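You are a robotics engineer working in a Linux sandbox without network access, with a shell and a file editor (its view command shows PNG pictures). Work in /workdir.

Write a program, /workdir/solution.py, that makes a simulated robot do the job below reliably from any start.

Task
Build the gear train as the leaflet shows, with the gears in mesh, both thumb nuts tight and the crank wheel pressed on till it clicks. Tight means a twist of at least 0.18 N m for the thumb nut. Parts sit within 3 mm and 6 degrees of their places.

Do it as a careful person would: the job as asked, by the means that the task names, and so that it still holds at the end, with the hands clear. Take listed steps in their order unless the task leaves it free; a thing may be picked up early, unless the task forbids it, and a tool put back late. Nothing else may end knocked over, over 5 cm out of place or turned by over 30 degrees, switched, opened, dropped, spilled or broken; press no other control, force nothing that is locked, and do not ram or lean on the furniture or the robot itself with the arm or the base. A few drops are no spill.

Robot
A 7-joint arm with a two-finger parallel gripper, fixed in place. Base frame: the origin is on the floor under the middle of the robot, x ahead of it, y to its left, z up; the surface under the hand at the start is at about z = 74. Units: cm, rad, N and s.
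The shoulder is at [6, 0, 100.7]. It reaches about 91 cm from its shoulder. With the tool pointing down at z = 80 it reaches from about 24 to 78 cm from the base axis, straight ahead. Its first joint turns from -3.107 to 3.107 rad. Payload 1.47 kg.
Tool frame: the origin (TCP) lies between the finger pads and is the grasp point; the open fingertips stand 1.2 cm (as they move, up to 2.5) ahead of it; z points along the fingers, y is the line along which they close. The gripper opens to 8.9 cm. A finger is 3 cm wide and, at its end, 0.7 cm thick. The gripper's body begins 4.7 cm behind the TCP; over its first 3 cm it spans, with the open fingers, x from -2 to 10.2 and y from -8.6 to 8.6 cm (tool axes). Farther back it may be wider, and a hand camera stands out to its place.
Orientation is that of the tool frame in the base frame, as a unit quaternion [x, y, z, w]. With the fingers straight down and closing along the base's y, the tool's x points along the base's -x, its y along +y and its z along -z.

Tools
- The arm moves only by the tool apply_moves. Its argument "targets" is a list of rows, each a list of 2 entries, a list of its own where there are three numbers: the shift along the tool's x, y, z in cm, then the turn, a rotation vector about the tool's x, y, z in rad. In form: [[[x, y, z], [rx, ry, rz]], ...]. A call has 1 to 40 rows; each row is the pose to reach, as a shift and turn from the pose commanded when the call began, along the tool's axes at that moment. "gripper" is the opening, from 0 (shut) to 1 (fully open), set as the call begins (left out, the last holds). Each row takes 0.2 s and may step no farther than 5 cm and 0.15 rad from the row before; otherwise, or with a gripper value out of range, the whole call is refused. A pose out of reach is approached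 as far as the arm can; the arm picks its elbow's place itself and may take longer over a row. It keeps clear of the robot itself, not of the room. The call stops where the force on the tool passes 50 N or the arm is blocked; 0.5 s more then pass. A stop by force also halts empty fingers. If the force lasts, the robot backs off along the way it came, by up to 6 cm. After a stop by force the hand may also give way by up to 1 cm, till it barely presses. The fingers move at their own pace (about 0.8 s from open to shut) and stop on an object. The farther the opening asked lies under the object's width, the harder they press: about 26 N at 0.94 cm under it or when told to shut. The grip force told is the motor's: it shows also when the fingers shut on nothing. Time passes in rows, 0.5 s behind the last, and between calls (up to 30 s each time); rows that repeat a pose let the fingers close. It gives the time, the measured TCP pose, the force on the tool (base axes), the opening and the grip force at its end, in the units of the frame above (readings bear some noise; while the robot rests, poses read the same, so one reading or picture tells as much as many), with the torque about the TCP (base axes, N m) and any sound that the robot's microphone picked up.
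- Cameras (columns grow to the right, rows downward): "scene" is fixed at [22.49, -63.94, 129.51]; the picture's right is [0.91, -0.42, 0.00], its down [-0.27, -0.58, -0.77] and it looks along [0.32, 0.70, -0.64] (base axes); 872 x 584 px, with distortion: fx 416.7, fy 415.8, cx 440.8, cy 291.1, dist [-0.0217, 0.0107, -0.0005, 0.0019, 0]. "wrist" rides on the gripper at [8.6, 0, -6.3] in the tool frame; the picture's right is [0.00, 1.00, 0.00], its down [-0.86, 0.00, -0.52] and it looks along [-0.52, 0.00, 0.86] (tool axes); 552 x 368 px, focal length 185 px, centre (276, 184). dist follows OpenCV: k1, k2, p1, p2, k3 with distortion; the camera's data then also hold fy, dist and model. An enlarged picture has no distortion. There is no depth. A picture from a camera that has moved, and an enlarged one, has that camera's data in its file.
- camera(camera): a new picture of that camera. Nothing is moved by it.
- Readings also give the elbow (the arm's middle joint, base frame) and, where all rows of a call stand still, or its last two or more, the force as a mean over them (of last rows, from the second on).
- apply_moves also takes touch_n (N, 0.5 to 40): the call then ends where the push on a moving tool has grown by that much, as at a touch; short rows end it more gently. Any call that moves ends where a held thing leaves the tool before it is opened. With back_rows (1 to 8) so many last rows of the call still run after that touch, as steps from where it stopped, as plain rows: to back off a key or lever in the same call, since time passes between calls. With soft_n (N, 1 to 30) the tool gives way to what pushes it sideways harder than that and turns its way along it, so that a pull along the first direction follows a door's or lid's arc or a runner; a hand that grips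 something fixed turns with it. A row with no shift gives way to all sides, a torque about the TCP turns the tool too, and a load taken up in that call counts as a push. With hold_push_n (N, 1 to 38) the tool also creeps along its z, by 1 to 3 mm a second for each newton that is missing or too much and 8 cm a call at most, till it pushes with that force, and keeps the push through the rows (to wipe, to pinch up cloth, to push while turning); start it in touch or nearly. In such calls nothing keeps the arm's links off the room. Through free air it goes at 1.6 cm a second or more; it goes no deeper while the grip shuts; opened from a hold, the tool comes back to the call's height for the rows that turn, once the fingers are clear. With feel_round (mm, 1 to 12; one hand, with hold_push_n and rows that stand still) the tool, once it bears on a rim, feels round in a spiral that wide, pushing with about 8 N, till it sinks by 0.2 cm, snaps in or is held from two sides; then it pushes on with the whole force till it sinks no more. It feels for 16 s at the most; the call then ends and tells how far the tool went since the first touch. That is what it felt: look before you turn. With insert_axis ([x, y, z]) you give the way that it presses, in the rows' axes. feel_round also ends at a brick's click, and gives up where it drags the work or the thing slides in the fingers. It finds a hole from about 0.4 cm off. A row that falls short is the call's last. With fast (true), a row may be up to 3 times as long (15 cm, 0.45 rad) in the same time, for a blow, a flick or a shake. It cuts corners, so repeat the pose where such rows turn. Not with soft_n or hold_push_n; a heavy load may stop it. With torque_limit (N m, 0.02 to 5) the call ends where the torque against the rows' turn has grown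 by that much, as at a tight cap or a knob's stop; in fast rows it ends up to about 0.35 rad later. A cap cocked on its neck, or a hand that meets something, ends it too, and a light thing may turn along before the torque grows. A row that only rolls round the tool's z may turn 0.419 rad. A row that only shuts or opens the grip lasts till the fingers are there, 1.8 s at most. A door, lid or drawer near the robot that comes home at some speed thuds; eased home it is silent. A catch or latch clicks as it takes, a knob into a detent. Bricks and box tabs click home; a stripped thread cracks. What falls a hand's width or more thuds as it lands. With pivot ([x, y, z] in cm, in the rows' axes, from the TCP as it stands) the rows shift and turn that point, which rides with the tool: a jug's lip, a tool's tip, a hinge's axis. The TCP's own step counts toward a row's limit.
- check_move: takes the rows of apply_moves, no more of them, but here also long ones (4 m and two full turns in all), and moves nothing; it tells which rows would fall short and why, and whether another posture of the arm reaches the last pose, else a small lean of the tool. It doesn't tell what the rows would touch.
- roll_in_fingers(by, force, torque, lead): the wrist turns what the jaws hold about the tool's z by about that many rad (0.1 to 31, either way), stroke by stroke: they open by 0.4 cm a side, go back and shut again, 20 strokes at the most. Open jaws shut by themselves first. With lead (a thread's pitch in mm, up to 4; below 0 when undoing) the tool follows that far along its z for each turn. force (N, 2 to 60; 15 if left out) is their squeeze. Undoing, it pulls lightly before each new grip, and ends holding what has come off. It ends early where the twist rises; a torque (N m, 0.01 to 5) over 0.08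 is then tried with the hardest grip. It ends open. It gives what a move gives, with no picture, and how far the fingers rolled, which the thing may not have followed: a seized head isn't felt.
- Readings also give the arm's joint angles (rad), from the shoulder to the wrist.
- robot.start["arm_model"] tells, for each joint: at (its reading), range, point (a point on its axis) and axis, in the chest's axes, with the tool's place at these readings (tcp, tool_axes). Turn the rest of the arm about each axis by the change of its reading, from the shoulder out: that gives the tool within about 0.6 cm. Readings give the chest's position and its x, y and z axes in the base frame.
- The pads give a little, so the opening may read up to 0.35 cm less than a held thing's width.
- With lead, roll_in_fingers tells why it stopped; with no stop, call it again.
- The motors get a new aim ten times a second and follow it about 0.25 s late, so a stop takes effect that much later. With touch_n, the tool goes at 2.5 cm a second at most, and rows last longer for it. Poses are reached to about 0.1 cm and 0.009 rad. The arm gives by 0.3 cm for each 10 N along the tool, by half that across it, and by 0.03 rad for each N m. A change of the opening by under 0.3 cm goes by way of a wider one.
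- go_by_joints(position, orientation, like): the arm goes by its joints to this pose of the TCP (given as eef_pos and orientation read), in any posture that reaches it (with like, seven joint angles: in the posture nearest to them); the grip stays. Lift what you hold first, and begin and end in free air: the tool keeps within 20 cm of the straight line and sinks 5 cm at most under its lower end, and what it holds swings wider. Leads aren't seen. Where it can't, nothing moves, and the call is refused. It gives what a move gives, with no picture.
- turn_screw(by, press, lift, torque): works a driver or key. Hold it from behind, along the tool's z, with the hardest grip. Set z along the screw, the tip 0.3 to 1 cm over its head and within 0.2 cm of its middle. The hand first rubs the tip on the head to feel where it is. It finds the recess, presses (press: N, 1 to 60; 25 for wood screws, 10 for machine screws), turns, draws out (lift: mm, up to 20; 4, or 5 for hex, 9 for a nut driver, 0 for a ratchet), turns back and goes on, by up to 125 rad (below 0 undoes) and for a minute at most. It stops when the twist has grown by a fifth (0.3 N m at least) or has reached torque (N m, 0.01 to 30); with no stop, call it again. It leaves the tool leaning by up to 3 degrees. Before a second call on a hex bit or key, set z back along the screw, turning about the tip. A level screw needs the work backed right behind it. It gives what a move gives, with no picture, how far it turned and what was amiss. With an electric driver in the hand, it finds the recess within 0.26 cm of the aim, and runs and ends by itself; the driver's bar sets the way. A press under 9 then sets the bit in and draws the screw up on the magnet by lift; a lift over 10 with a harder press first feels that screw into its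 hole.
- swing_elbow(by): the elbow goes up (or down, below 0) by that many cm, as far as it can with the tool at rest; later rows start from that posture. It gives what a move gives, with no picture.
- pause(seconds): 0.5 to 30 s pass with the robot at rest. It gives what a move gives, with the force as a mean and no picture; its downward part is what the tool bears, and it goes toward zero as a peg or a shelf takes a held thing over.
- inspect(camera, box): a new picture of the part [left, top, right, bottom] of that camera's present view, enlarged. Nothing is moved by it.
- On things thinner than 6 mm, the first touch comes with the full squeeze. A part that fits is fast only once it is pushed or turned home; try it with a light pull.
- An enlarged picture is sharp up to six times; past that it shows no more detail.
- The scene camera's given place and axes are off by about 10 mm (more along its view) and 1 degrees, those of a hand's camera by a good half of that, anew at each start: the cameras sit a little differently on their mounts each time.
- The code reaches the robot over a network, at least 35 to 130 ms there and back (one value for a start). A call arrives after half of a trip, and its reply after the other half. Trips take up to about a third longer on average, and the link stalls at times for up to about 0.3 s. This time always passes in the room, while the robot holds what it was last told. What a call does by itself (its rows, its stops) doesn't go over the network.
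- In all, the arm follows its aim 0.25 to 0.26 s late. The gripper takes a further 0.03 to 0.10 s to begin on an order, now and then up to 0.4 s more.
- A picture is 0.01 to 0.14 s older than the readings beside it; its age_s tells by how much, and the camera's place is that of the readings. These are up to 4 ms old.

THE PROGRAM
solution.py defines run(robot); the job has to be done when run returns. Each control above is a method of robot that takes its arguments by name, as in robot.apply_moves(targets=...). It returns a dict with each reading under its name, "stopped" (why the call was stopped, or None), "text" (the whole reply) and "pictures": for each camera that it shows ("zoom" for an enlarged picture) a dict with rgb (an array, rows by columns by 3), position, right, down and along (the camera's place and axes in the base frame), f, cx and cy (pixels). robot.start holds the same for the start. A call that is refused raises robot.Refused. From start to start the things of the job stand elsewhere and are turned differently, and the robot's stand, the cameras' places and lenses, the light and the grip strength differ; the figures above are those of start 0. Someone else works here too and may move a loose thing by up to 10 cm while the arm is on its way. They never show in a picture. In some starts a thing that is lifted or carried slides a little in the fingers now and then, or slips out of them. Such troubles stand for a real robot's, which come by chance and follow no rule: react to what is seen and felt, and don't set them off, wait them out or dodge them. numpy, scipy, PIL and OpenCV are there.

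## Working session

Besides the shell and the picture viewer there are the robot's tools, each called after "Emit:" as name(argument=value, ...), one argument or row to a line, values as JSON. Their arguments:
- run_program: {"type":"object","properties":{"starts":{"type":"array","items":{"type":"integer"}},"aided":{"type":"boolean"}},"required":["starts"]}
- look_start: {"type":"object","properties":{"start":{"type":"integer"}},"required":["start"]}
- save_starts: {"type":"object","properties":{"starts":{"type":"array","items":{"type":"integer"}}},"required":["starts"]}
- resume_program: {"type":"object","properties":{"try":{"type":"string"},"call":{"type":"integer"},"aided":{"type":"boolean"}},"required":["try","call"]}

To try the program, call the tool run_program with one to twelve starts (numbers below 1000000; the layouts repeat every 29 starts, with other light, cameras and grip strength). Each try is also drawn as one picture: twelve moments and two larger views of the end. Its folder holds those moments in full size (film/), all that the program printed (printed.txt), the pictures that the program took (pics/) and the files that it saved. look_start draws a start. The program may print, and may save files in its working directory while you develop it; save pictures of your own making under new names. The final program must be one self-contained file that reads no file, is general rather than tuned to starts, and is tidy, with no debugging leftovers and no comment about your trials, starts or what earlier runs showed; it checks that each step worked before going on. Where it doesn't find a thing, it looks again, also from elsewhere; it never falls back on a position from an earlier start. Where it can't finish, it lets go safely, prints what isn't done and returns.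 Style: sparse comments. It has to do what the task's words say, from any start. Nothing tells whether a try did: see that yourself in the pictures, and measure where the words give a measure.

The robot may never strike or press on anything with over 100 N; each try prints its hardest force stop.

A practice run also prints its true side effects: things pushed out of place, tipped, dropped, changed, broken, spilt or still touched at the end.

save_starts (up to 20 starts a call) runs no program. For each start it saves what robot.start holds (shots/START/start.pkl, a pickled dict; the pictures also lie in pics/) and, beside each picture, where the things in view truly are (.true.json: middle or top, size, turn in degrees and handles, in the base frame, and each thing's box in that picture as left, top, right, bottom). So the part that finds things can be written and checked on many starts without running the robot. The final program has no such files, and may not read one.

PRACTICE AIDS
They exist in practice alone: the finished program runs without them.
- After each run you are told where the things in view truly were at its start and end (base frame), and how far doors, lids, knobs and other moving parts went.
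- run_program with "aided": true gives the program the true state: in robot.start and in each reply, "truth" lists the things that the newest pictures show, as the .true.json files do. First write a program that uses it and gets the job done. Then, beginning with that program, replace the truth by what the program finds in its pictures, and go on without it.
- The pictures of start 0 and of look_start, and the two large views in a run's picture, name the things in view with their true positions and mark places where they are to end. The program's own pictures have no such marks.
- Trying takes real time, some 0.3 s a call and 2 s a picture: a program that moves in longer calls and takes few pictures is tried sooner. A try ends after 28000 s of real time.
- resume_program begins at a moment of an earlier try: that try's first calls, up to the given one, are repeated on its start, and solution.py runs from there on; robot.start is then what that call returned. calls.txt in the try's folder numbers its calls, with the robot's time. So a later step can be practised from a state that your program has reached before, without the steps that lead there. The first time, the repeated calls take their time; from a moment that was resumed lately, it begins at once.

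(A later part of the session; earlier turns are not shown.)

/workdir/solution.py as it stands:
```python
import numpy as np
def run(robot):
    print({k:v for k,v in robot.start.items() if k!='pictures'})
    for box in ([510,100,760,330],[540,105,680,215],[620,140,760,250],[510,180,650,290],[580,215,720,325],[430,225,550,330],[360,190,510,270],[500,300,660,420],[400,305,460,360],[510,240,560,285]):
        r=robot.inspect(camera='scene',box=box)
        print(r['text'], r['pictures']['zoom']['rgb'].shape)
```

View /workdir/runs/002_start0/pics/001_zoom.png

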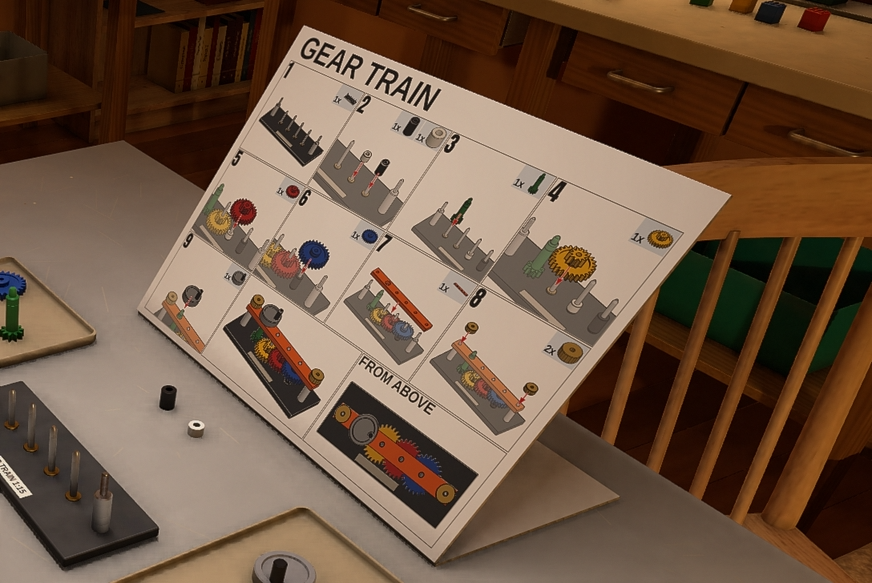

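View /workdir/runs/002_start0/pics/006_zoom.png

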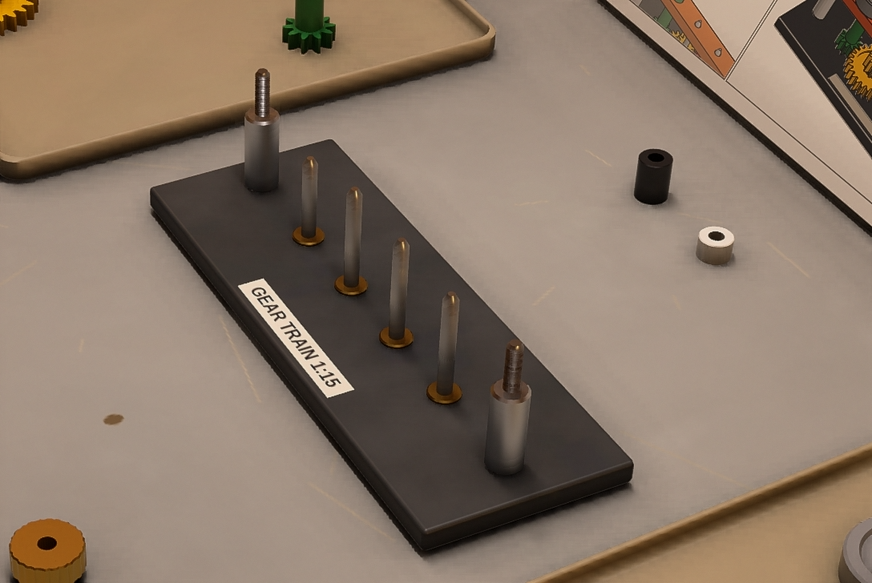

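View /workdir/runs/002_start0/pics/007_zoom.png

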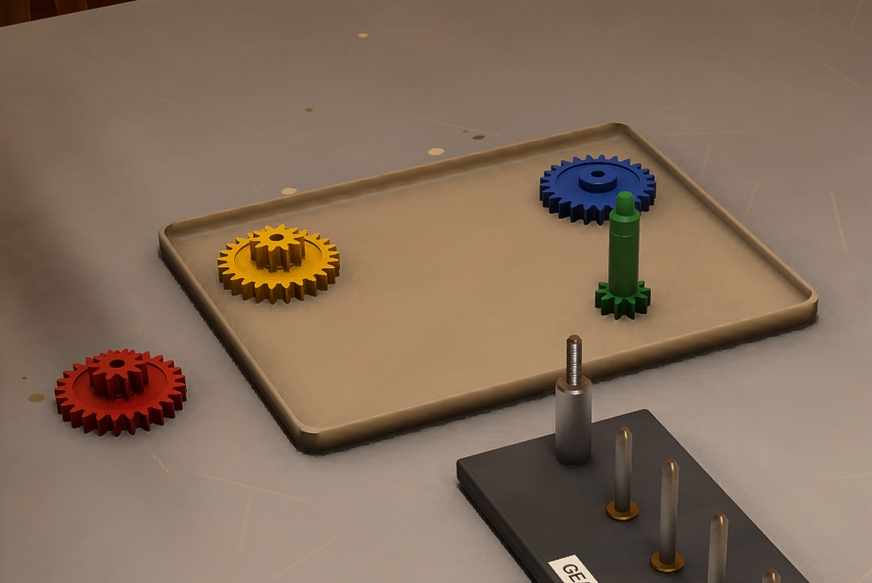

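View /workdir/runs/002_start0/pics/008_zoom.png

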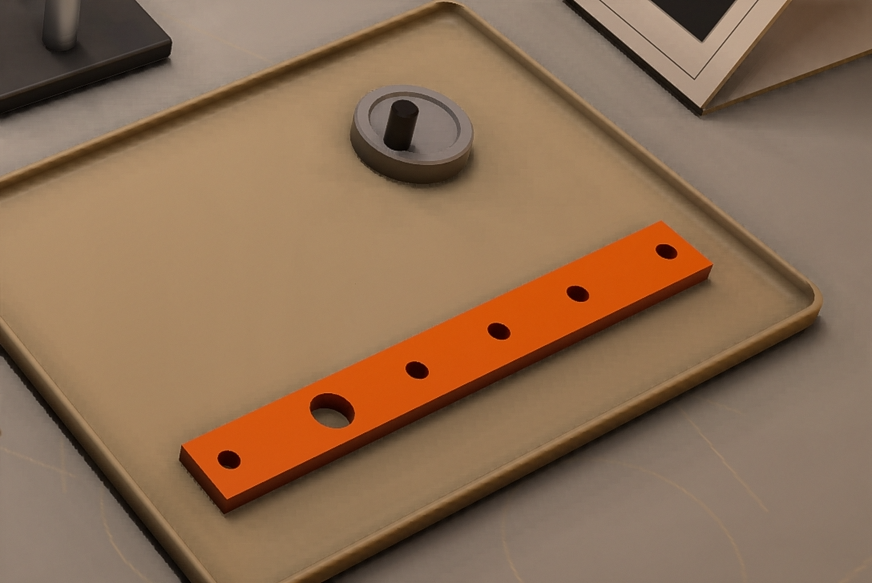

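View /workdir/runs/002_start0/pics/002_zoom.png

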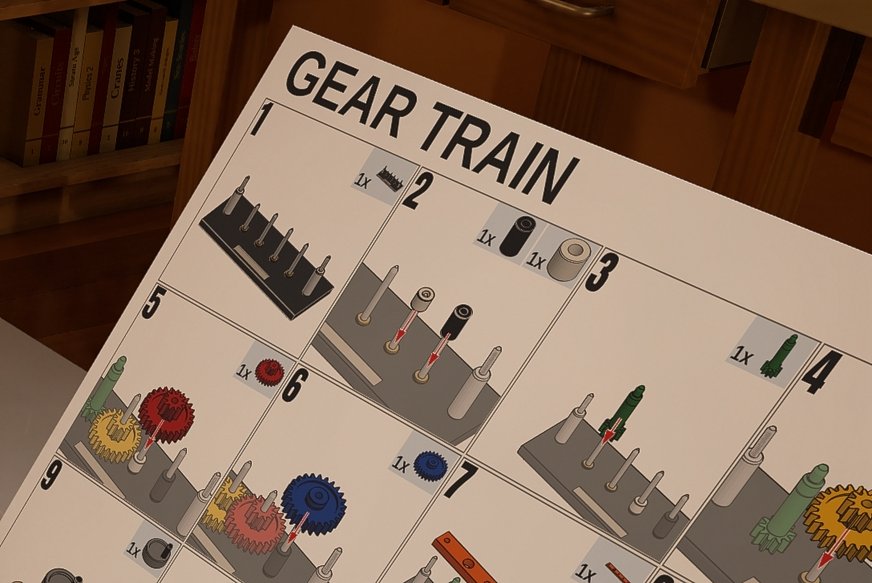

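View /workdir/runs/002_start0/pics/004_zoom.png

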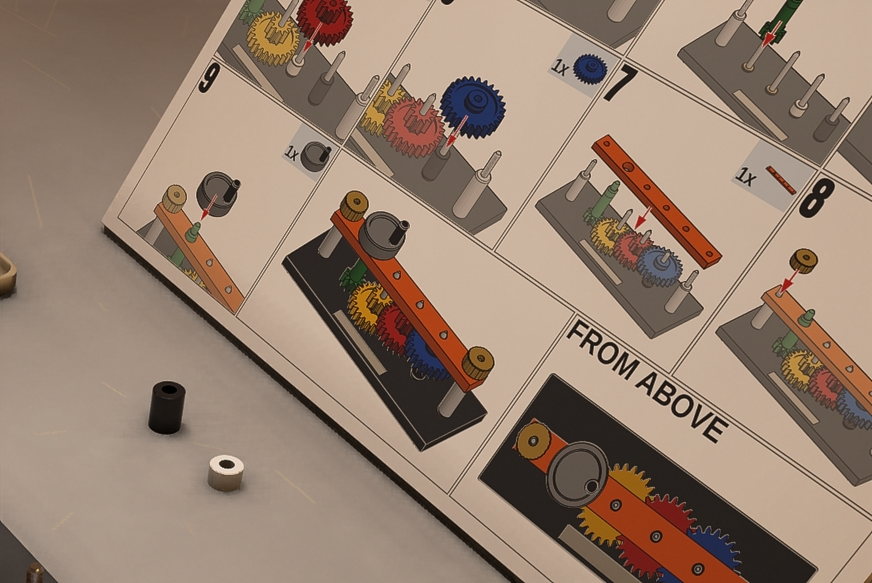

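View /workdir/runs/002_start0/pics/005_zoom.png

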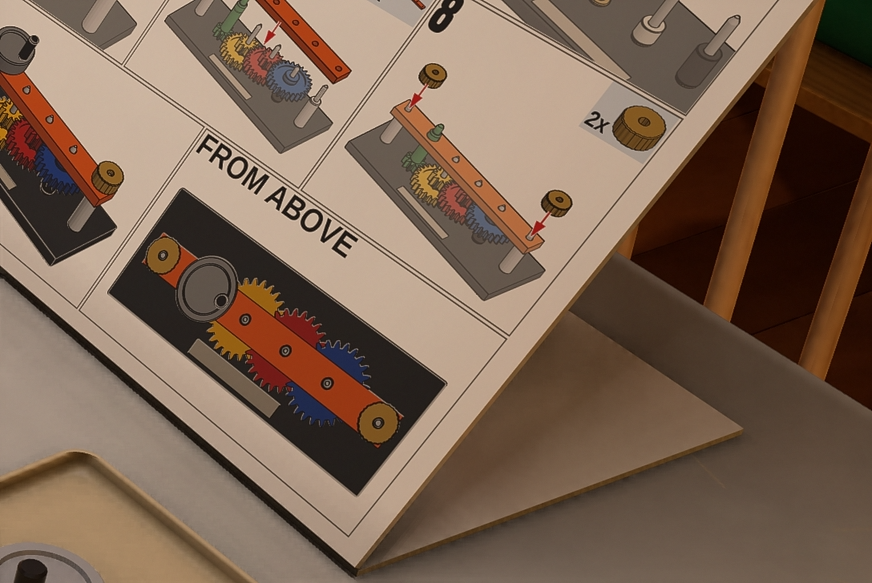

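```bash
cd /workdir; python3 - <<'E'
from PIL import Image
ims=[Image.open(f'shots/{s}/pics/000_scene.png') for s in range(1,13)]
print([i.size for i in ims])
W,H=654,438
M=Image.new('RGB',(W*3,H*4))
for k,i in enumerate(ims): M.paste(i.resize((W,H)),((k%3)*W,(k//3)*H))
M.save('pics/m.png')
import pickle
for s in range(15):
    d=pickle.load(open(f'shots/{s}/start.pkl','rb'))
    print(s,d['eef_pos'],d['orientation'],d['chest position'],d['joint angles'])
    for c,p in d['pictures'].items(): print('   ',c,{k:(v if k!='rgb' else v.shape) for k,v in p.items()})
E
```

```text
[(872, 584), (872, 584), (872, 584), (872, 584), (872, 584), (872, 584), (872, 584), (872, 584), (872, 584), (872, 584), (872, 584), (872, 584)]
0 [46.62, 26.04, 99.14] [0.0, 1.0, 0.0, 0.0] [0.01, -0.01, 100.7] [0.461, 0.028, 0.112, 1.937, -0.003, 1.176, -2.569]
    scene {'position': array([ 22.49, -63.94, 129.51]), 'right': array([ 0.9077, -0.4197,  0.    ]), 'down': array([-0.2669, -0.5773, -0.7717]), 'along': array([ 0.3239,  0.7005, -0.636 ]), 'f': 416.7, 'cx': 440.8, 'cy': 291.1, 'fy': 415.8, 'dist': array([-0.0217,  0.0107, -0.0005,  0.0019,  0.    ]), 'model': 'radial', 'age_s': 0.097, 'rgb': (584, 872, 3)}
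    wrist {'position': array([ 38.01,  26.03, 105.58]), 'right': array([9.0e-04, 1.0e+00, 1.3e-03]), 'down': array([ 0.8559, -0.0014,  0.5171]), 'along': array([ 5.171e-01,  7.000e-04, -8.559e-01]), 'f': 185.3, 'cx': 276.0, 'cy': 184.0, 'age_s': 0.103, 'rgb': (368, 552, 3)}
1 [48.37, -19.18, 102.65] [0.0, 1.0, 0.0, 0.0] [0.01, 0.0, 100.71] [-0.456, -0.045, 0.03, 1.922, 0.002, 1.265, 2.716]
    scene {'position': array([  5.8 , -49.06, 129.61]), 'right': array([ 0.7601, -0.6498,  0.    ]), 'down': array([-0.3742, -0.4378, -0.8175]), 'along': array([ 0.5312,  0.6214, -0.576 ]), 'f': 438.5, 'cx': 440.8, 'cy': 291.1, 'fy': 437.5, 'dist': array([-0.0217,  0.0107, -0.0005,  0.0019,  0.    ]), 'model': 'radial', 'age_s': 0.095, 'rgb': (584, 872, 3)}
    wrist {'position': array([ 39.73, -19.17, 109.04]), 'right': array([3.1e-03, 1.0e+00, 4.0e-04]), 'down': array([ 0.8558, -0.0028,  0.5173]), 'along': array([ 0.5173, -0.0012, -0.8558]), 'f': 185.3, 'cx': 276.0, 'cy': 184.0, 'age_s': 0.037, 'rgb': (368, 552, 3)}
2 [36.66, -36.0, 101.93] [0.0, 1.0, 0.0, 0.001] [-0.0, -0.0, 100.71] [-0.833, -0.017, -0.031, 1.911, 0.0, 1.248, 2.276]
    scene {'position': array([ 40.68,  64.  , 129.59]), 'right': array([-0.8263, -0.5632,  0.    ]), 'down': array([-0.3323,  0.4875, -0.8074]), 'along': array([ 0.4547, -0.6672, -0.59  ]), 'f': 383.0, 'cx': 440.8, 'cy': 291.1, 'fy': 382.1, 'dist': array([-0.0217,  0.0107, -0.0005,  0.0019,  0.    ]), 'model': 'radial', 'age_s': 0.06, 'rgb': (584, 872, 3)}
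    wrist {'position': array([ 28.05, -36.01, 108.32]), 'right': array([-7.e-04,  1.e+00, -3.e-04]), 'down': array([8.559e-01, 8.000e-04, 5.171e-01]), 'along': array([ 5.171e-01,  1.000e-04, -8.559e-01]), 'f': 185.3, 'cx': 276.0, 'cy': 184.0, 'age_s': 0.042, 'rgb': (368, 552, 3)}
3 [35.96, -0.03, 108.97] [0.001, 1.0, 0.0, 0.001] [-0.01, -0.02, 100.7] [1.37, -1.056, -0.721, 2.166, -0.639, 1.84, -2.372]
    scene {'position': array([  6.29,  49.49, 129.86]), 'right': array([-0.3677, -0.93  ,  0.    ]), 'down': array([-0.3743,  0.148 , -0.9154]), 'along': array([ 0.8513, -0.3366, -0.4025]), 'f': 456.9, 'cx': 440.8, 'cy': 291.1, 'fy': 455.9, 'dist': array([-0.0217,  0.0107, -0.0005,  0.0019,  0.    ]), 'model': 'radial', 'age_s': 0.024, 'rgb': (584, 872, 3)}
    wrist {'position': array([ 2.7330e+01, -7.0000e-02,  1.1541e+02]), 'right': array([ 2.3e-03,  1.0e+00, -4.0e-04]), 'down': array([ 0.8555, -0.0018,  0.5179]), 'along': array([ 0.5178, -0.0016, -0.8555]), 'f': 185.3, 'cx': 276.0, 'cy': 184.0, 'age_s': 0.03, 'rgb': (368, 552, 3)}
4 [39.05, -2.93, 104.56] [0.0, 1.0, 0.0, 0.0] [0.0, -0.01, 100.68] [0.885, -0.721, -0.702, 2.262, -0.442, 1.48, -2.78]
    scene {'position': array([  5.85, -63.84, 129.98]), 'right': array([ 0.8046, -0.5938,  0.    ]), 'down': array([-0.1752, -0.2374, -0.9555]), 'along': array([ 0.5674,  0.7688, -0.2951]), 'f': 340.2, 'cx': 440.8, 'cy': 291.1, 'fy': 339.4, 'dist': array([-0.0217,  0.0107, -0.0005,  0.0019,  0.    ]), 'model': 'radial', 'age_s': 0.125, 'rgb': (584, 872, 3)}
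    wrist {'position': array([ 30.4 ,  -2.92, 110.96]), 'right': array([-4.e-04,  1.e+00, -1.e-04]), 'down': array([8.56e-01, 4.00e-04, 5.17e-01]), 'along': array([ 5.17e-01,  1.00e-04, -8.56e-01]), 'f': 185.3, 'cx': 276.0, 'cy': 184.0, 'age_s': 0.13, 'rgb': (368, 552, 3)}
5 [46.16, -3.47, 98.5] [0.0, 1.0, 0.0, 0.0] [0.01, -0.03, 100.73] [1.428, 1.079, -2.014, 2.149, 0.923, 1.628, 2.286]
    scene {'position': array([ 22.52,  49.11, 129.37]), 'right': array([-0.8606, -0.5093,  0.    ]), 'down': array([-0.3713,  0.6275, -0.6843]), 'along': array([ 0.3485, -0.5889, -0.7292]), 'f': 427.5, 'cx': 440.8, 'cy': 291.1, 'fy': 426.5, 'dist': array([-0.0217,  0.0107, -0.0005,  0.0019,  0.    ]), 'model': 'radial', 'age_s': 0.07, 'rgb': (584, 872, 3)}
    wrist {'position': array([ 37.58,  -3.42, 104.93]), 'right': array([6.e-04, 1.e+00, 5.e-04]), 'down': array([ 8.569e-01, -7.000e-04,  5.156e-01]), 'along': array([ 5.156e-01,  1.000e-04, -8.569e-01]), 'f': 185.3, 'cx': 276.0, 'cy': 184.0, 'age_s': 0.032, 'rgb': (368, 552, 3)}
6 [44.48, -29.53, 101.61] [0.0, 1.0, 0.0, 0.001] [-0.01, 0.01, 100.7] [-0.597, 0.024, -0.058, 1.871, 0.002, 1.244, 2.485]
    scene {'position': array([ 22.3 ,  48.85, 129.55]), 'right': array([-0.9681, -0.2504,  0.    ]), 'down': array([-0.1544,  0.5968, -0.7874]), 'along': array([ 0.1972, -0.7623, -0.6164]), 'f': 389.0, 'cx': 440.8, 'cy': 291.1, 'fy': 388.1, 'dist': array([-0.0217,  0.0107, -0.0005,  0.0019,  0.    ]), 'model': 'radial', 'age_s': 0.038, 'rgb': (584, 872, 3)}
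    wrist {'position': array([ 35.9 , -29.53, 108.02]), 'right': array([-7.e-04,  1.e+00, -1.e-03]), 'down': array([0.8555, 0.001 , 0.5178]), 'along': array([ 5.178e-01, -5.000e-04, -8.555e-01]), 'f': 185.3, 'cx': 276.0, 'cy': 184.0, 'age_s': 0.052, 'rgb': (368, 552, 3)}
7 [42.07, 32.91, 106.32] [0.0, 1.0, 0.0, 0.0] [-0.01, 0.01, 100.71] [0.707, 0.03, 0.033, 1.73, -0.002, 1.382, -2.402]
    scene {'position': array([  6.09,  49.51, 129.06]), 'right': array([-0.4148, -0.9099,  0.    ]), 'down': array([-0.5553,  0.2532, -0.7922]), 'along': array([ 0.7208, -0.3286, -0.6103]), 'f': 398.9, 'cx': 440.8, 'cy': 291.1, 'fy': 397.9, 'dist': array([-0.0217,  0.0107, -0.0005,  0.0019,  0.    ]), 'model': 'radial', 'age_s': 0.107, 'rgb': (584, 872, 3)}
    wrist {'position': array([ 33.45,  32.91, 112.73]), 'right': array([-8.e-04,  1.e+00,  1.e-03]), 'down': array([8.563e-01, 2.000e-04, 5.166e-01]), 'along': array([ 0.5166,  0.0013, -0.8563]), 'f': 185.3, 'cx': 276.0, 'cy': 184.0, 'age_s': 0.128, 'rgb': (368, 552, 3)}
8 [29.02, 25.85, 100.51] [0.0, 1.0, 0.0, 0.0] [-0.01, 0.02, 100.73] [0.829, -0.443, 0.012, 2.358, 0.005, 1.227, -2.304]
    scene {'position': array([ 40.09, -49.02, 145.33]), 'right': array([ 0.9962, -0.0867,  0.    ]), 'down': array([-0.0657, -0.7542, -0.6533]), 'along': array([ 0.0567,  0.6509, -0.7571]), 'f': 418.5, 'cx': 440.8, 'cy': 291.1, 'fy': 417.5, 'dist': array([-0.0217,  0.0107, -0.0005,  0.0019,  0.    ]), 'model': 'radial', 'age_s': 0.103, 'rgb': (584, 872, 3)}
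    wrist {'position': array([ 20.38,  25.87, 106.95]), 'right': array([0.0017, 1.    , 0.001 ]), 'down': array([ 0.8556, -0.002 ,  0.5176]), 'along': array([ 0.5176,  0.    , -0.8556]), 'f': 185.3, 'cx': 276.0, 'cy': 184.0, 'age_s': 0.048, 'rgb': (368, 552, 3)}
9 [47.47, 0.9, 107.14] [0.0, 1.0, 0.0, 0.0] [-0.0, -0.0, 100.69] [1.48, -0.661, -1.065, 1.936, -0.569, 1.567, -2.618]
    scene {'position': array([ 22.97, -64.16, 129.69]), 'right': array([ 0.6557, -0.755 ,  0.    ]), 'down': array([-0.3919, -0.3404, -0.8547]), 'along': array([ 0.6453,  0.5605, -0.519 ]), 'f': 386.7, 'cx': 440.8, 'cy': 291.1, 'fy': 385.8, 'dist': array([-0.0217,  0.0107, -0.0005,  0.0019,  0.    ]), 'model': 'radial', 'age_s': 0.075, 'rgb': (584, 872, 3)}
    wrist {'position': array([ 38.88,   0.91, 113.57]), 'right': array([-1.e-04,  1.e+00, -1.e-04]), 'down': array([8.558e-01, 1.000e-04, 5.174e-01]), 'along': array([ 0.5174, -0.    , -0.8558]), 'f': 185.3, 'cx': 276.0, 'cy': 184.0, 'age_s': 0.095, 'rgb': (368, 552, 3)}
10 [45.06, 28.6, 98.72] [0.0, 1.0, 0.0, 0.0] [0.01, 0.02, 100.7] [0.459, 0.037, 0.176, 1.941, -0.007, 1.164, -2.505]
    scene {'position': array([  5.79, -63.87, 129.81]), 'right': array([ 0.8228, -0.5683,  0.    ]), 'down': array([-0.2302, -0.3333, -0.9143]), 'along': array([ 0.5196,  0.7523, -0.405 ]), 'f': 467.3, 'cx': 440.8, 'cy': 291.1, 'fy': 466.2, 'dist': array([-0.0217,  0.0107, -0.0005,  0.0019,  0.    ]), 'model': 'radial', 'age_s': 0.079, 'rgb': (584, 872, 3)}
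    wrist {'position': array([ 36.27,  28.61, 105.01]), 'right': array([-1.0e-04,  1.0e+00, -1.1e-03]), 'down': array([8.555e-01, 6.000e-04, 5.177e-01]), 'along': array([ 0.5177, -0.0009, -0.8555]), 'f': 185.3, 'cx': 276.0, 'cy': 184.0, 'age_s': 0.034, 'rgb': (368, 552, 3)}
11 [45.86, -6.45, 100.86] [0.0, 1.0, 0.0, 0.0] [0.01, 0.01, 100.7] [-1.676, -0.866, 1.108, 2.117, 0.75, 1.525, 2.337]
    scene {'position': array([  5.19,  63.85, 129.51]), 'right': array([-0.9864, -0.1642,  0.    ]), 'down': array([-0.1048,  0.6294, -0.77  ]), 'along': array([ 0.1264, -0.7595, -0.6381]), 'f': 442.1, 'cx': 440.8, 'cy': 291.1, 'fy': 441.1, 'dist': array([-0.0217,  0.0107, -0.0005,  0.0019,  0.    ]), 'model': 'radial', 'age_s': 0.041, 'rgb': (584, 872, 3)}
    wrist {'position': array([ 37.2 ,  -6.44, 107.32]), 'right': array([3.e-04, 1.e+00, 5.e-04]), 'down': array([ 8.562e-01, -5.000e-04,  5.167e-01]), 'along': array([ 5.167e-01,  3.000e-04, -8.562e-01]), 'f': 185.3, 'cx': 276.0, 'cy': 184.0, 'age_s': 0.04, 'rgb': (368, 552, 3)}
12 [40.17, 34.35, 108.91] [0.0, 1.0, 0.0, 0.0] [0.01, -0.0, 100.7] [0.78, 0.023, 0.009, 1.663, 0.0, 1.454, -2.353]
    scene {'position': array([  6.19, -49.55, 129.66]), 'right': array([ 0.3542, -0.9352,  0.    ]), 'down': array([-0.5002, -0.1894, -0.845 ]), 'along': array([ 0.7902,  0.2993, -0.5348]), 'f': 367.8, 'cx': 440.8, 'cy': 291.1, 'fy': 366.9, 'dist': array([-0.0217,  0.0107, -0.0005,  0.0019,  0.    ]), 'model': 'radial', 'age_s': 0.021, 'rgb': (584, 872, 3)}
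    wrist {'position': array([ 31.54,  34.32, 115.34]), 'right': array([2.e-03, 1.e+00, 9.e-04]), 'down': array([ 0.8555, -0.0021,  0.5178]), 'along': array([ 5.178e-01, -3.000e-04, -8.555e-01]), 'f': 185.3, 'cx': 276.0, 'cy': 184.0, 'age_s': 0.041, 'rgb': (368, 552, 3)}
13 [34.18, -28.76, 108.37] [0.0, 1.0, 0.0, 0.0] [-0.01, -0.0, 100.71] [-0.803, -0.255, 0.007, 1.972, 0.002, 1.424, 2.344]
    scene {'position': array([  5.62,  63.87, 129.64]), 'right': array([-0.8752, -0.4837,  0.    ]), 'down': array([-0.2527,  0.4573, -0.8527]), 'along': array([ 0.4124, -0.7463, -0.5225]), 'f': 459.7, 'cx': 440.8, 'cy': 291.1, 'fy': 458.6, 'dist': array([-0.0217,  0.0107, -0.0005,  0.0019,  0.    ]), 'model': 'radial', 'age_s': 0.048, 'rgb': (584, 872, 3)}
    wrist {'position': array([ 25.59, -28.76, 114.78]), 'right': array([-4.e-04,  1.e+00, -4.e-04]), 'down': array([8.556e-01, 5.000e-04, 5.176e-01]), 'along': array([ 0.5176, -0.    , -0.8556]), 'f': 185.3, 'cx': 276.0, 'cy': 184.0, 'age_s': 0.046, 'rgb': (368, 552, 3)}
14 [44.7, 29.22, 104.81] [0.0, 1.0, 0.0, 0.0] [-0.0, -0.01, 100.71] [0.604, 0.017, 0.044, 1.787, 0.0, 1.337, -2.494]
    scene {'position': array([  6.09, -64.05, 130.05]), 'right': array([ 0.657 , -0.7539,  0.    ]), 'down': array([-0.2142, -0.1867, -0.9588]), 'along': array([ 0.7228,  0.6299, -0.2842]), 'f': 426.7, 'cx': 440.8, 'cy': 291.1, 'fy': 425.7, 'dist': array([-0.0217,  0.0107, -0.0005,  0.0019,  0.    ]), 'model': 'radial', 'age_s': 0.099, 'rgb': (584, 872, 3)}
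    wrist {'position': array([ 36.02,  29.23, 111.2 ]), 'right': array([ 2.e-04,  1.e+00, -8.e-04]), 'down': array([8.562e-01, 3.000e-04, 5.166e-01]), 'along': array([ 5.166e-01, -8.000e-04, -8.562e-01]), 'f': 185.3, 'cx': 276.0, 'cy': 184.0, 'age_s': 0.039, 'rgb': (368, 552, 3)}
```

View /workdir/pics/m.png

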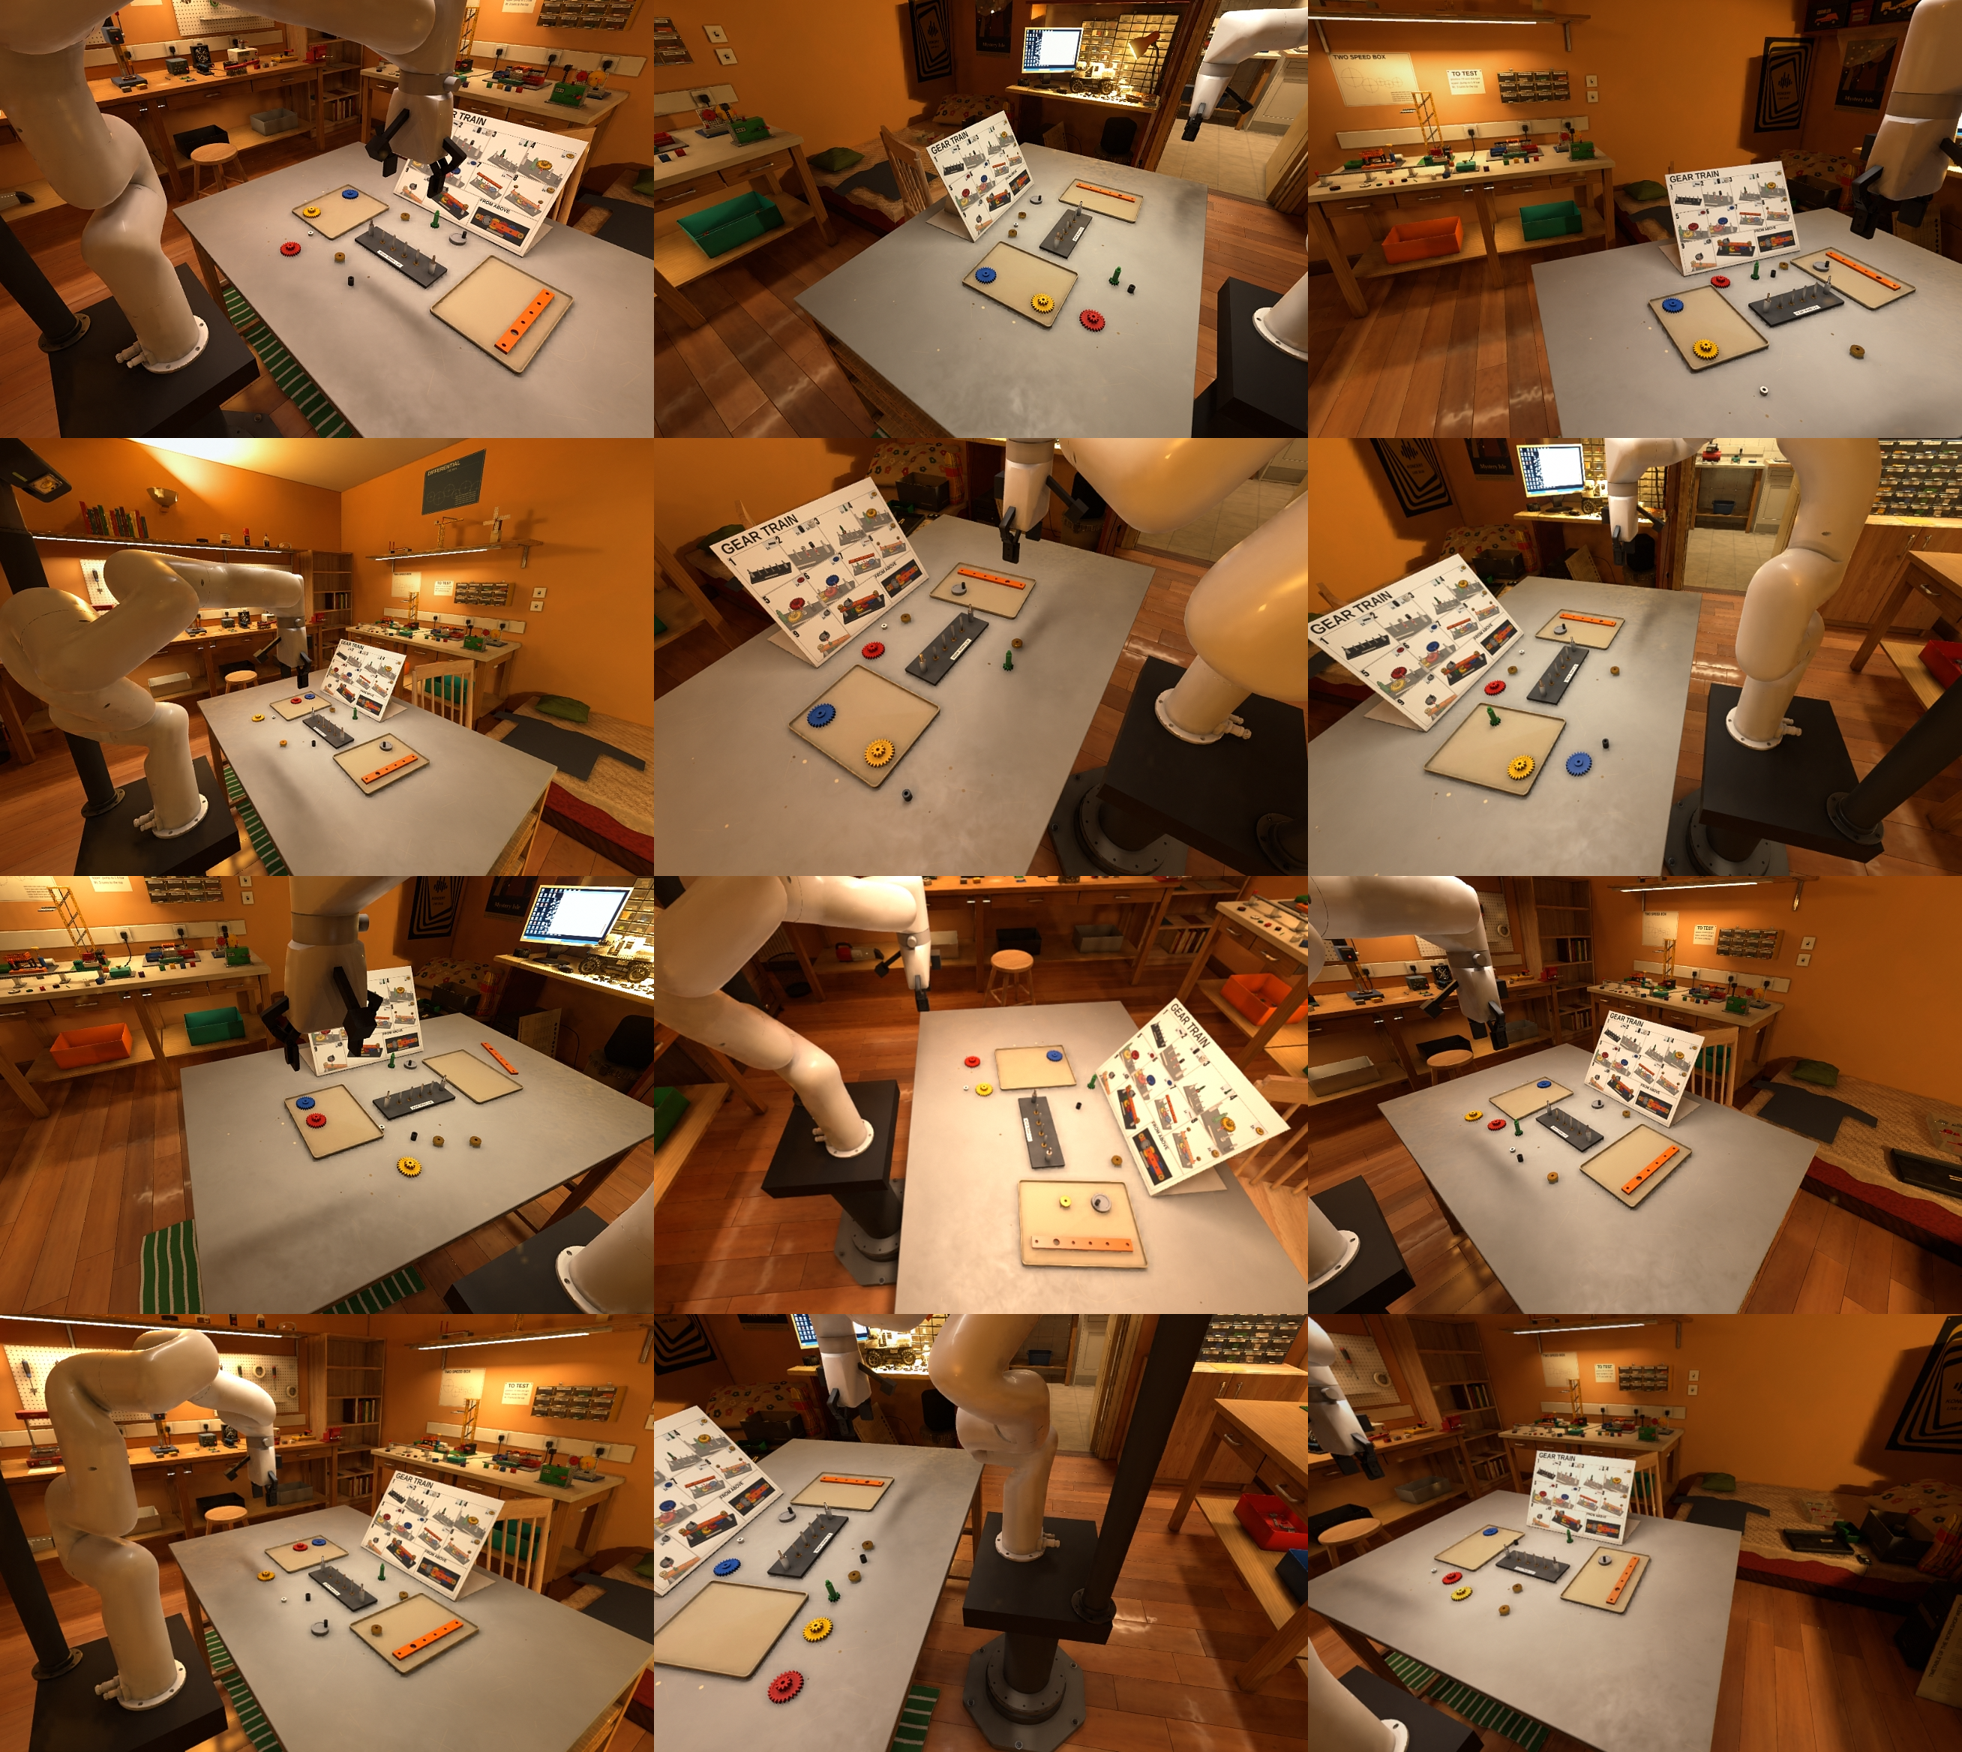

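```bash
mkdir -p /workdir/dev; cd /workdir; cat > dev/arm0.py <<'E'
import numpy as np, time, pickle
from scipy.spatial.transform import Rotation as Rot

def down(psi, tilt=0.0):
    c,s=np.cos(psi),np.sin(psi)
    R=np.array([[c,s,0],[s,-c,0],[0,0,-1.0]])
    return R@Rot.from_rotvec([0,tilt,0]).as_matrix()
def wrap(a): return (a+np.pi)%(2*np.pi)-np.pi
class Arm:
    def __init__(s,robot):
        s.robot=robot; s.take(robot.start); s.log=[]
    def take(s,r):
        s.r=r
        if 'eef_pos' in r:
            s.p=np.array(r['eef_pos'],float); s.R=Rot.from_quat(r['orientation']).as_matrix(); s.q=np.array(r['joint angles'])
        return r
    def psi(s): return np.arctan2(s.R[1,0],s.R[0,0])
    def go(s,p,R=None,step=3.0,**kw):
        R=s.R if R is None else R
        p=np.array(p,float)
        az0=np.arctan2(s.p[1],s.p[0]-6); az1=np.arctan2(p[1],p[0]-6)
        ps0=s.psi(); ps1=np.arctan2(R[1,0],R[0,0])
        q7=s.q[6]
        d=wrap(ps1-ps0)
        want=wrap(az1-ps1)
        d=min((d+k*2*np.pi for k in(-1,0,1)),key=lambda x:abs(q7+(az1-az0)-x-want))
        rest=Rot.from_matrix((Rot.from_rotvec([0,0,d]).as_matrix()@s.R).T@R).as_rotvec()
        n=int(max(1,np.ceil(np.linalg.norm(p-s.p)/step),np.ceil((abs(d)+np.linalg.norm(rest))/0.145)))
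        if n>40:
            k=0.5
            s.go(s.p+(p-s.p)*k,Rot.from_rotvec([0,0,d*k]).as_matrix()@s.R@Rot.from_rotvec(rest*k).as_matrix(),step,**kw)
            return s.go(p,R,step,**kw)
        rows=[]
        for i in range(1,n+1):
            k=i/n
            Rk=Rot.from_rotvec([0,0,d*k]).as_matrix()@s.R@Rot.from_rotvec(rest*k).as_matrix()
            rows.append([(s.R.T@(p-s.p)*k).tolist(),Rot.from_matrix(s.R.T@Rk).as_rotvec().tolist()])
        t=time.time()
        r=s.take(s.robot.apply_moves(targets=rows,**kw))
        print('go',np.round(p,2),'->',s.p,'rot err',np.round(Rot.from_matrix(s.R@R.T).as_rotvec(),4),r['stopped'],'F',r['force'],'gap',r['finger_gap'],'q',s.q,'%.1fs'%(time.time()-t),list(r.get('pictures',{})))
        return r
E
cat dev/arm0.py > solution.py; cat >> solution.py <<'E'
def run(robot):
    a=Arm(robot)
    shots=[]
    def snap(box=None,cam='wrist'):
        t=time.time()
        r=robot.camera(camera=cam) if box is None else robot.inspect(camera=cam,box=box)
        print('pic',time.time()-t, list(r.keys()), r['text'])
        P=list(r['pictures'].values())[0]
        print({k:v for k,v in P.items() if k!='rgb'},P['rgb'].shape)
    r=a.go([58,5,95],down(np.pi/2))
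    print(r['text']); print({k:v for k,v in r.items() if k not in('pictures','text','truth')})
    snap(); snap([138,92,414,276])
    a.go([58,-2,86],down(np.pi/2))
    a.go([58,-2,86],down(np.pi/2))
    snap(); snap([184,80,368,202]); snap([184,180,368,302])
    a.go([58,-2,90],down(np.pi*0.9,0.3))
    snap(); snap([138,92,414,276])
    a.go([65.5,18,86],down(np.pi*0.9))
    snap(); snap([230,150,322,212])
    a.go([67.5,-21.8,86],down(np.pi*0.5))
    a.go([67.5,-21.8,83],down(np.pi*0.5))
    snap(); snap([215,145,337,225])
E
```

```text
(no output)
```

Emit:
run_program(
  starts=[0],
)

```text
start 0: the program ran to its end; ended at 17 s after 18 calls; force stops 0; side effects: none; picture: runs/003_start0/film.png
truly, at the start (base frame, cm): short spacer middle [72.8, -3.2, 74.5], turned 105.0 degrees; long spacer middle [72.9, 1.4, 74.9], turned 43.0 degrees; drive pinion middle [65.5, 18.0, 77.1], turned -94.0 degrees; yellow double gear middle [53.1, 27.2, 75.3], turned -88.0 degrees; red double gear middle [43.7, 21.0, 74.9], turned -55.0 degrees; blue output gear middle [68.9, 27.2, 75.0], turned -85.0 degrees; bridge plate middle [62.0, -31.1, 74.8], turned 3.0 degrees; thumb nut middle [42.6, -14.5, 74.7], turned -46.0 degrees; thumb nut middle [41.9, -8.7, 74.7], turned -64.0 degrees; crank wheel middle [67.5, -21.8, 75.9], turned -155.0 degrees; gear tray middle [61.0, 23.0, 74.6], turned -90.0 degrees; gear train base middle [58.0, -2.0, 77.3], turned -90.0 degrees
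truly, at the end (base frame, cm): short spacer middle [72.8, -3.2, 74.5], turned 105.0 degrees; long spacer middle [72.9, 1.4, 74.9], turned 43.0 degrees; drive pinion middle [65.5, 18.0, 77.1], turned -94.0 degrees; yellow double gear middle [53.1, 27.2, 75.3], turned -88.0 degrees; red double gear middle [43.7, 21.0, 74.9], turned -55.0 degrees; blue output gear middle [68.9, 27.2, 75.0], turned -85.0 degrees; bridge plate middle [62.0, -31.1, 74.8], turned 3.0 degrees; thumb nut middle [42.6, -14.5, 74.7], turned -46.0 degrees; thumb nut middle [41.9, -8.7, 74.7], turned -64.0 degrees; crank wheel middle [67.5, -21.8, 75.9], turned -155.0 degrees; fittings tray middle [61.7, -26.1, 74.6], turned -87.0 degrees; gear train base middle [58.0, -2.0, 77.3], turned -90.0 degrees; gear train leaflet middle [88.7, -4.2, 87.3], turned -91.0 degrees
985,  0.2382]), 'along': array([ 0.2292, -0.0655, -0.9712]), 'f': 185.3, 'cx': 276.0, 'cy': 184.0, 'age_s': 0.095} (368, 552, 3)
pic 0.6710617542266846 ['stopped', 'text', '2.00 times; it has an f, cx and cy of its own', 'pictures'] 2.00 times; it has an f, cx and cy of its own
{'position': array([52.  , -0.17, 98.81]), 'right': array([0.3062, 0.9519, 0.0075]), 'down': array([ 0.924 , -0.2991,  0.2383]), 'along': array([ 0.2291, -0.066 , -0.9711]), 'f': 370.5, 'cx': 276.0, 'cy': 184.0, 'age_s': 0.111} (368, 552, 3)
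go [65.5 18.  86. ] -> [65.8  17.95 85.85] rot err [-0.0003 -0.002  -0.001 ] None F [0.0, 0.1, -0.6] gap 8.88 q [ 0.25   0.627  0.056  1.484 -0.038  1.031 -2.51 ] 1.7s []
pic 1.66727876663208 ['stopped', 'text', 'taken', 'pictures'] taken
{'position': array([57.59, 20.66, 92.21]), 'right': array([3.121e-01, 9.501e-01, 4.000e-04]), 'down': array([ 0.8128, -0.2672,  0.5176]), 'along': array([ 0.4918, -0.1612, -0.8557]), 'f': 185.3, 'cx': 276.0, 'cy': 184.0, 'age_s': 0.09} (368, 552, 3)
pic 0.6154723167419434 ['stopped', 'text', '5.93 times; it has an f, cx and cy of its own', 'pictures'] 5.93 times; it has an f, cx and cy of its own
{'position': array([57.56, 20.66, 92.19]), 'right': array([3.117e-01, 9.502e-01, 1.000e-04]), 'down': array([ 0.8132, -0.2667,  0.5173]), 'along': array([ 0.4915, -0.1611, -0.8559]), 'f': 1099.6, 'cx': 276.0, 'cy': 201.8, 'age_s': 0.106} (368, 552, 3)
go [ 67.5 -21.8  86. ] -> [ 67.38 -21.9   85.97] rot err [ 0.      0.0057 -0.0028] None F [-1.2, -0.3, 0.7] gap 8.88 q [-0.152  0.756 -0.283  1.29   0.211  1.131 -2.019] 3.7s []
go [ 67.5 -21.8  83. ] -> [ 67.37 -21.76  82.92] rot err [-0.0042 -0.0014 -0.0028] None F [-0.8, 0.2, 0.2] gap 8.88 q [-0.152  0.778 -0.271  1.34   0.216  1.049 -2.023] 0.9s []
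pic 0.9668655395507812 ['stopped', 'text', 'taken', 'pictures'] taken
{'position': array([ 67.42, -13.15,  89.31]), 'right': array([ 1.    , -0.0035,  0.002 ]), 'down': array([-0.004 , -0.8548,  0.5191]), 'along': array([-2.000e-04, -5.191e-01, -8.548e-01]), 'f': 185.3, 'cx': 276.0, 'cy': 184.0, 'age_s': 0.114} (368, 552, 3)
pic 0.684973955154419 ['stopped', 'text', '4.52 times; it has an f, cx and cy of its own', 'pictures'] 4.52 times; it has an f, cx and cy of its own
{'position': array([ 67.43, -13.14,  89.32]), 'right': array([ 1.    , -0.0035,  0.0023]), 'down': array([-0.0042, -0.8547,  0.5191]), 'along': array([ 1.000e-04, -5.192e-01, -8.547e-01]), 'f': 838.2, 'cx': 276.0, 'cy': 179.5, 'age_s': 0.097} (368, 552, 3)
```

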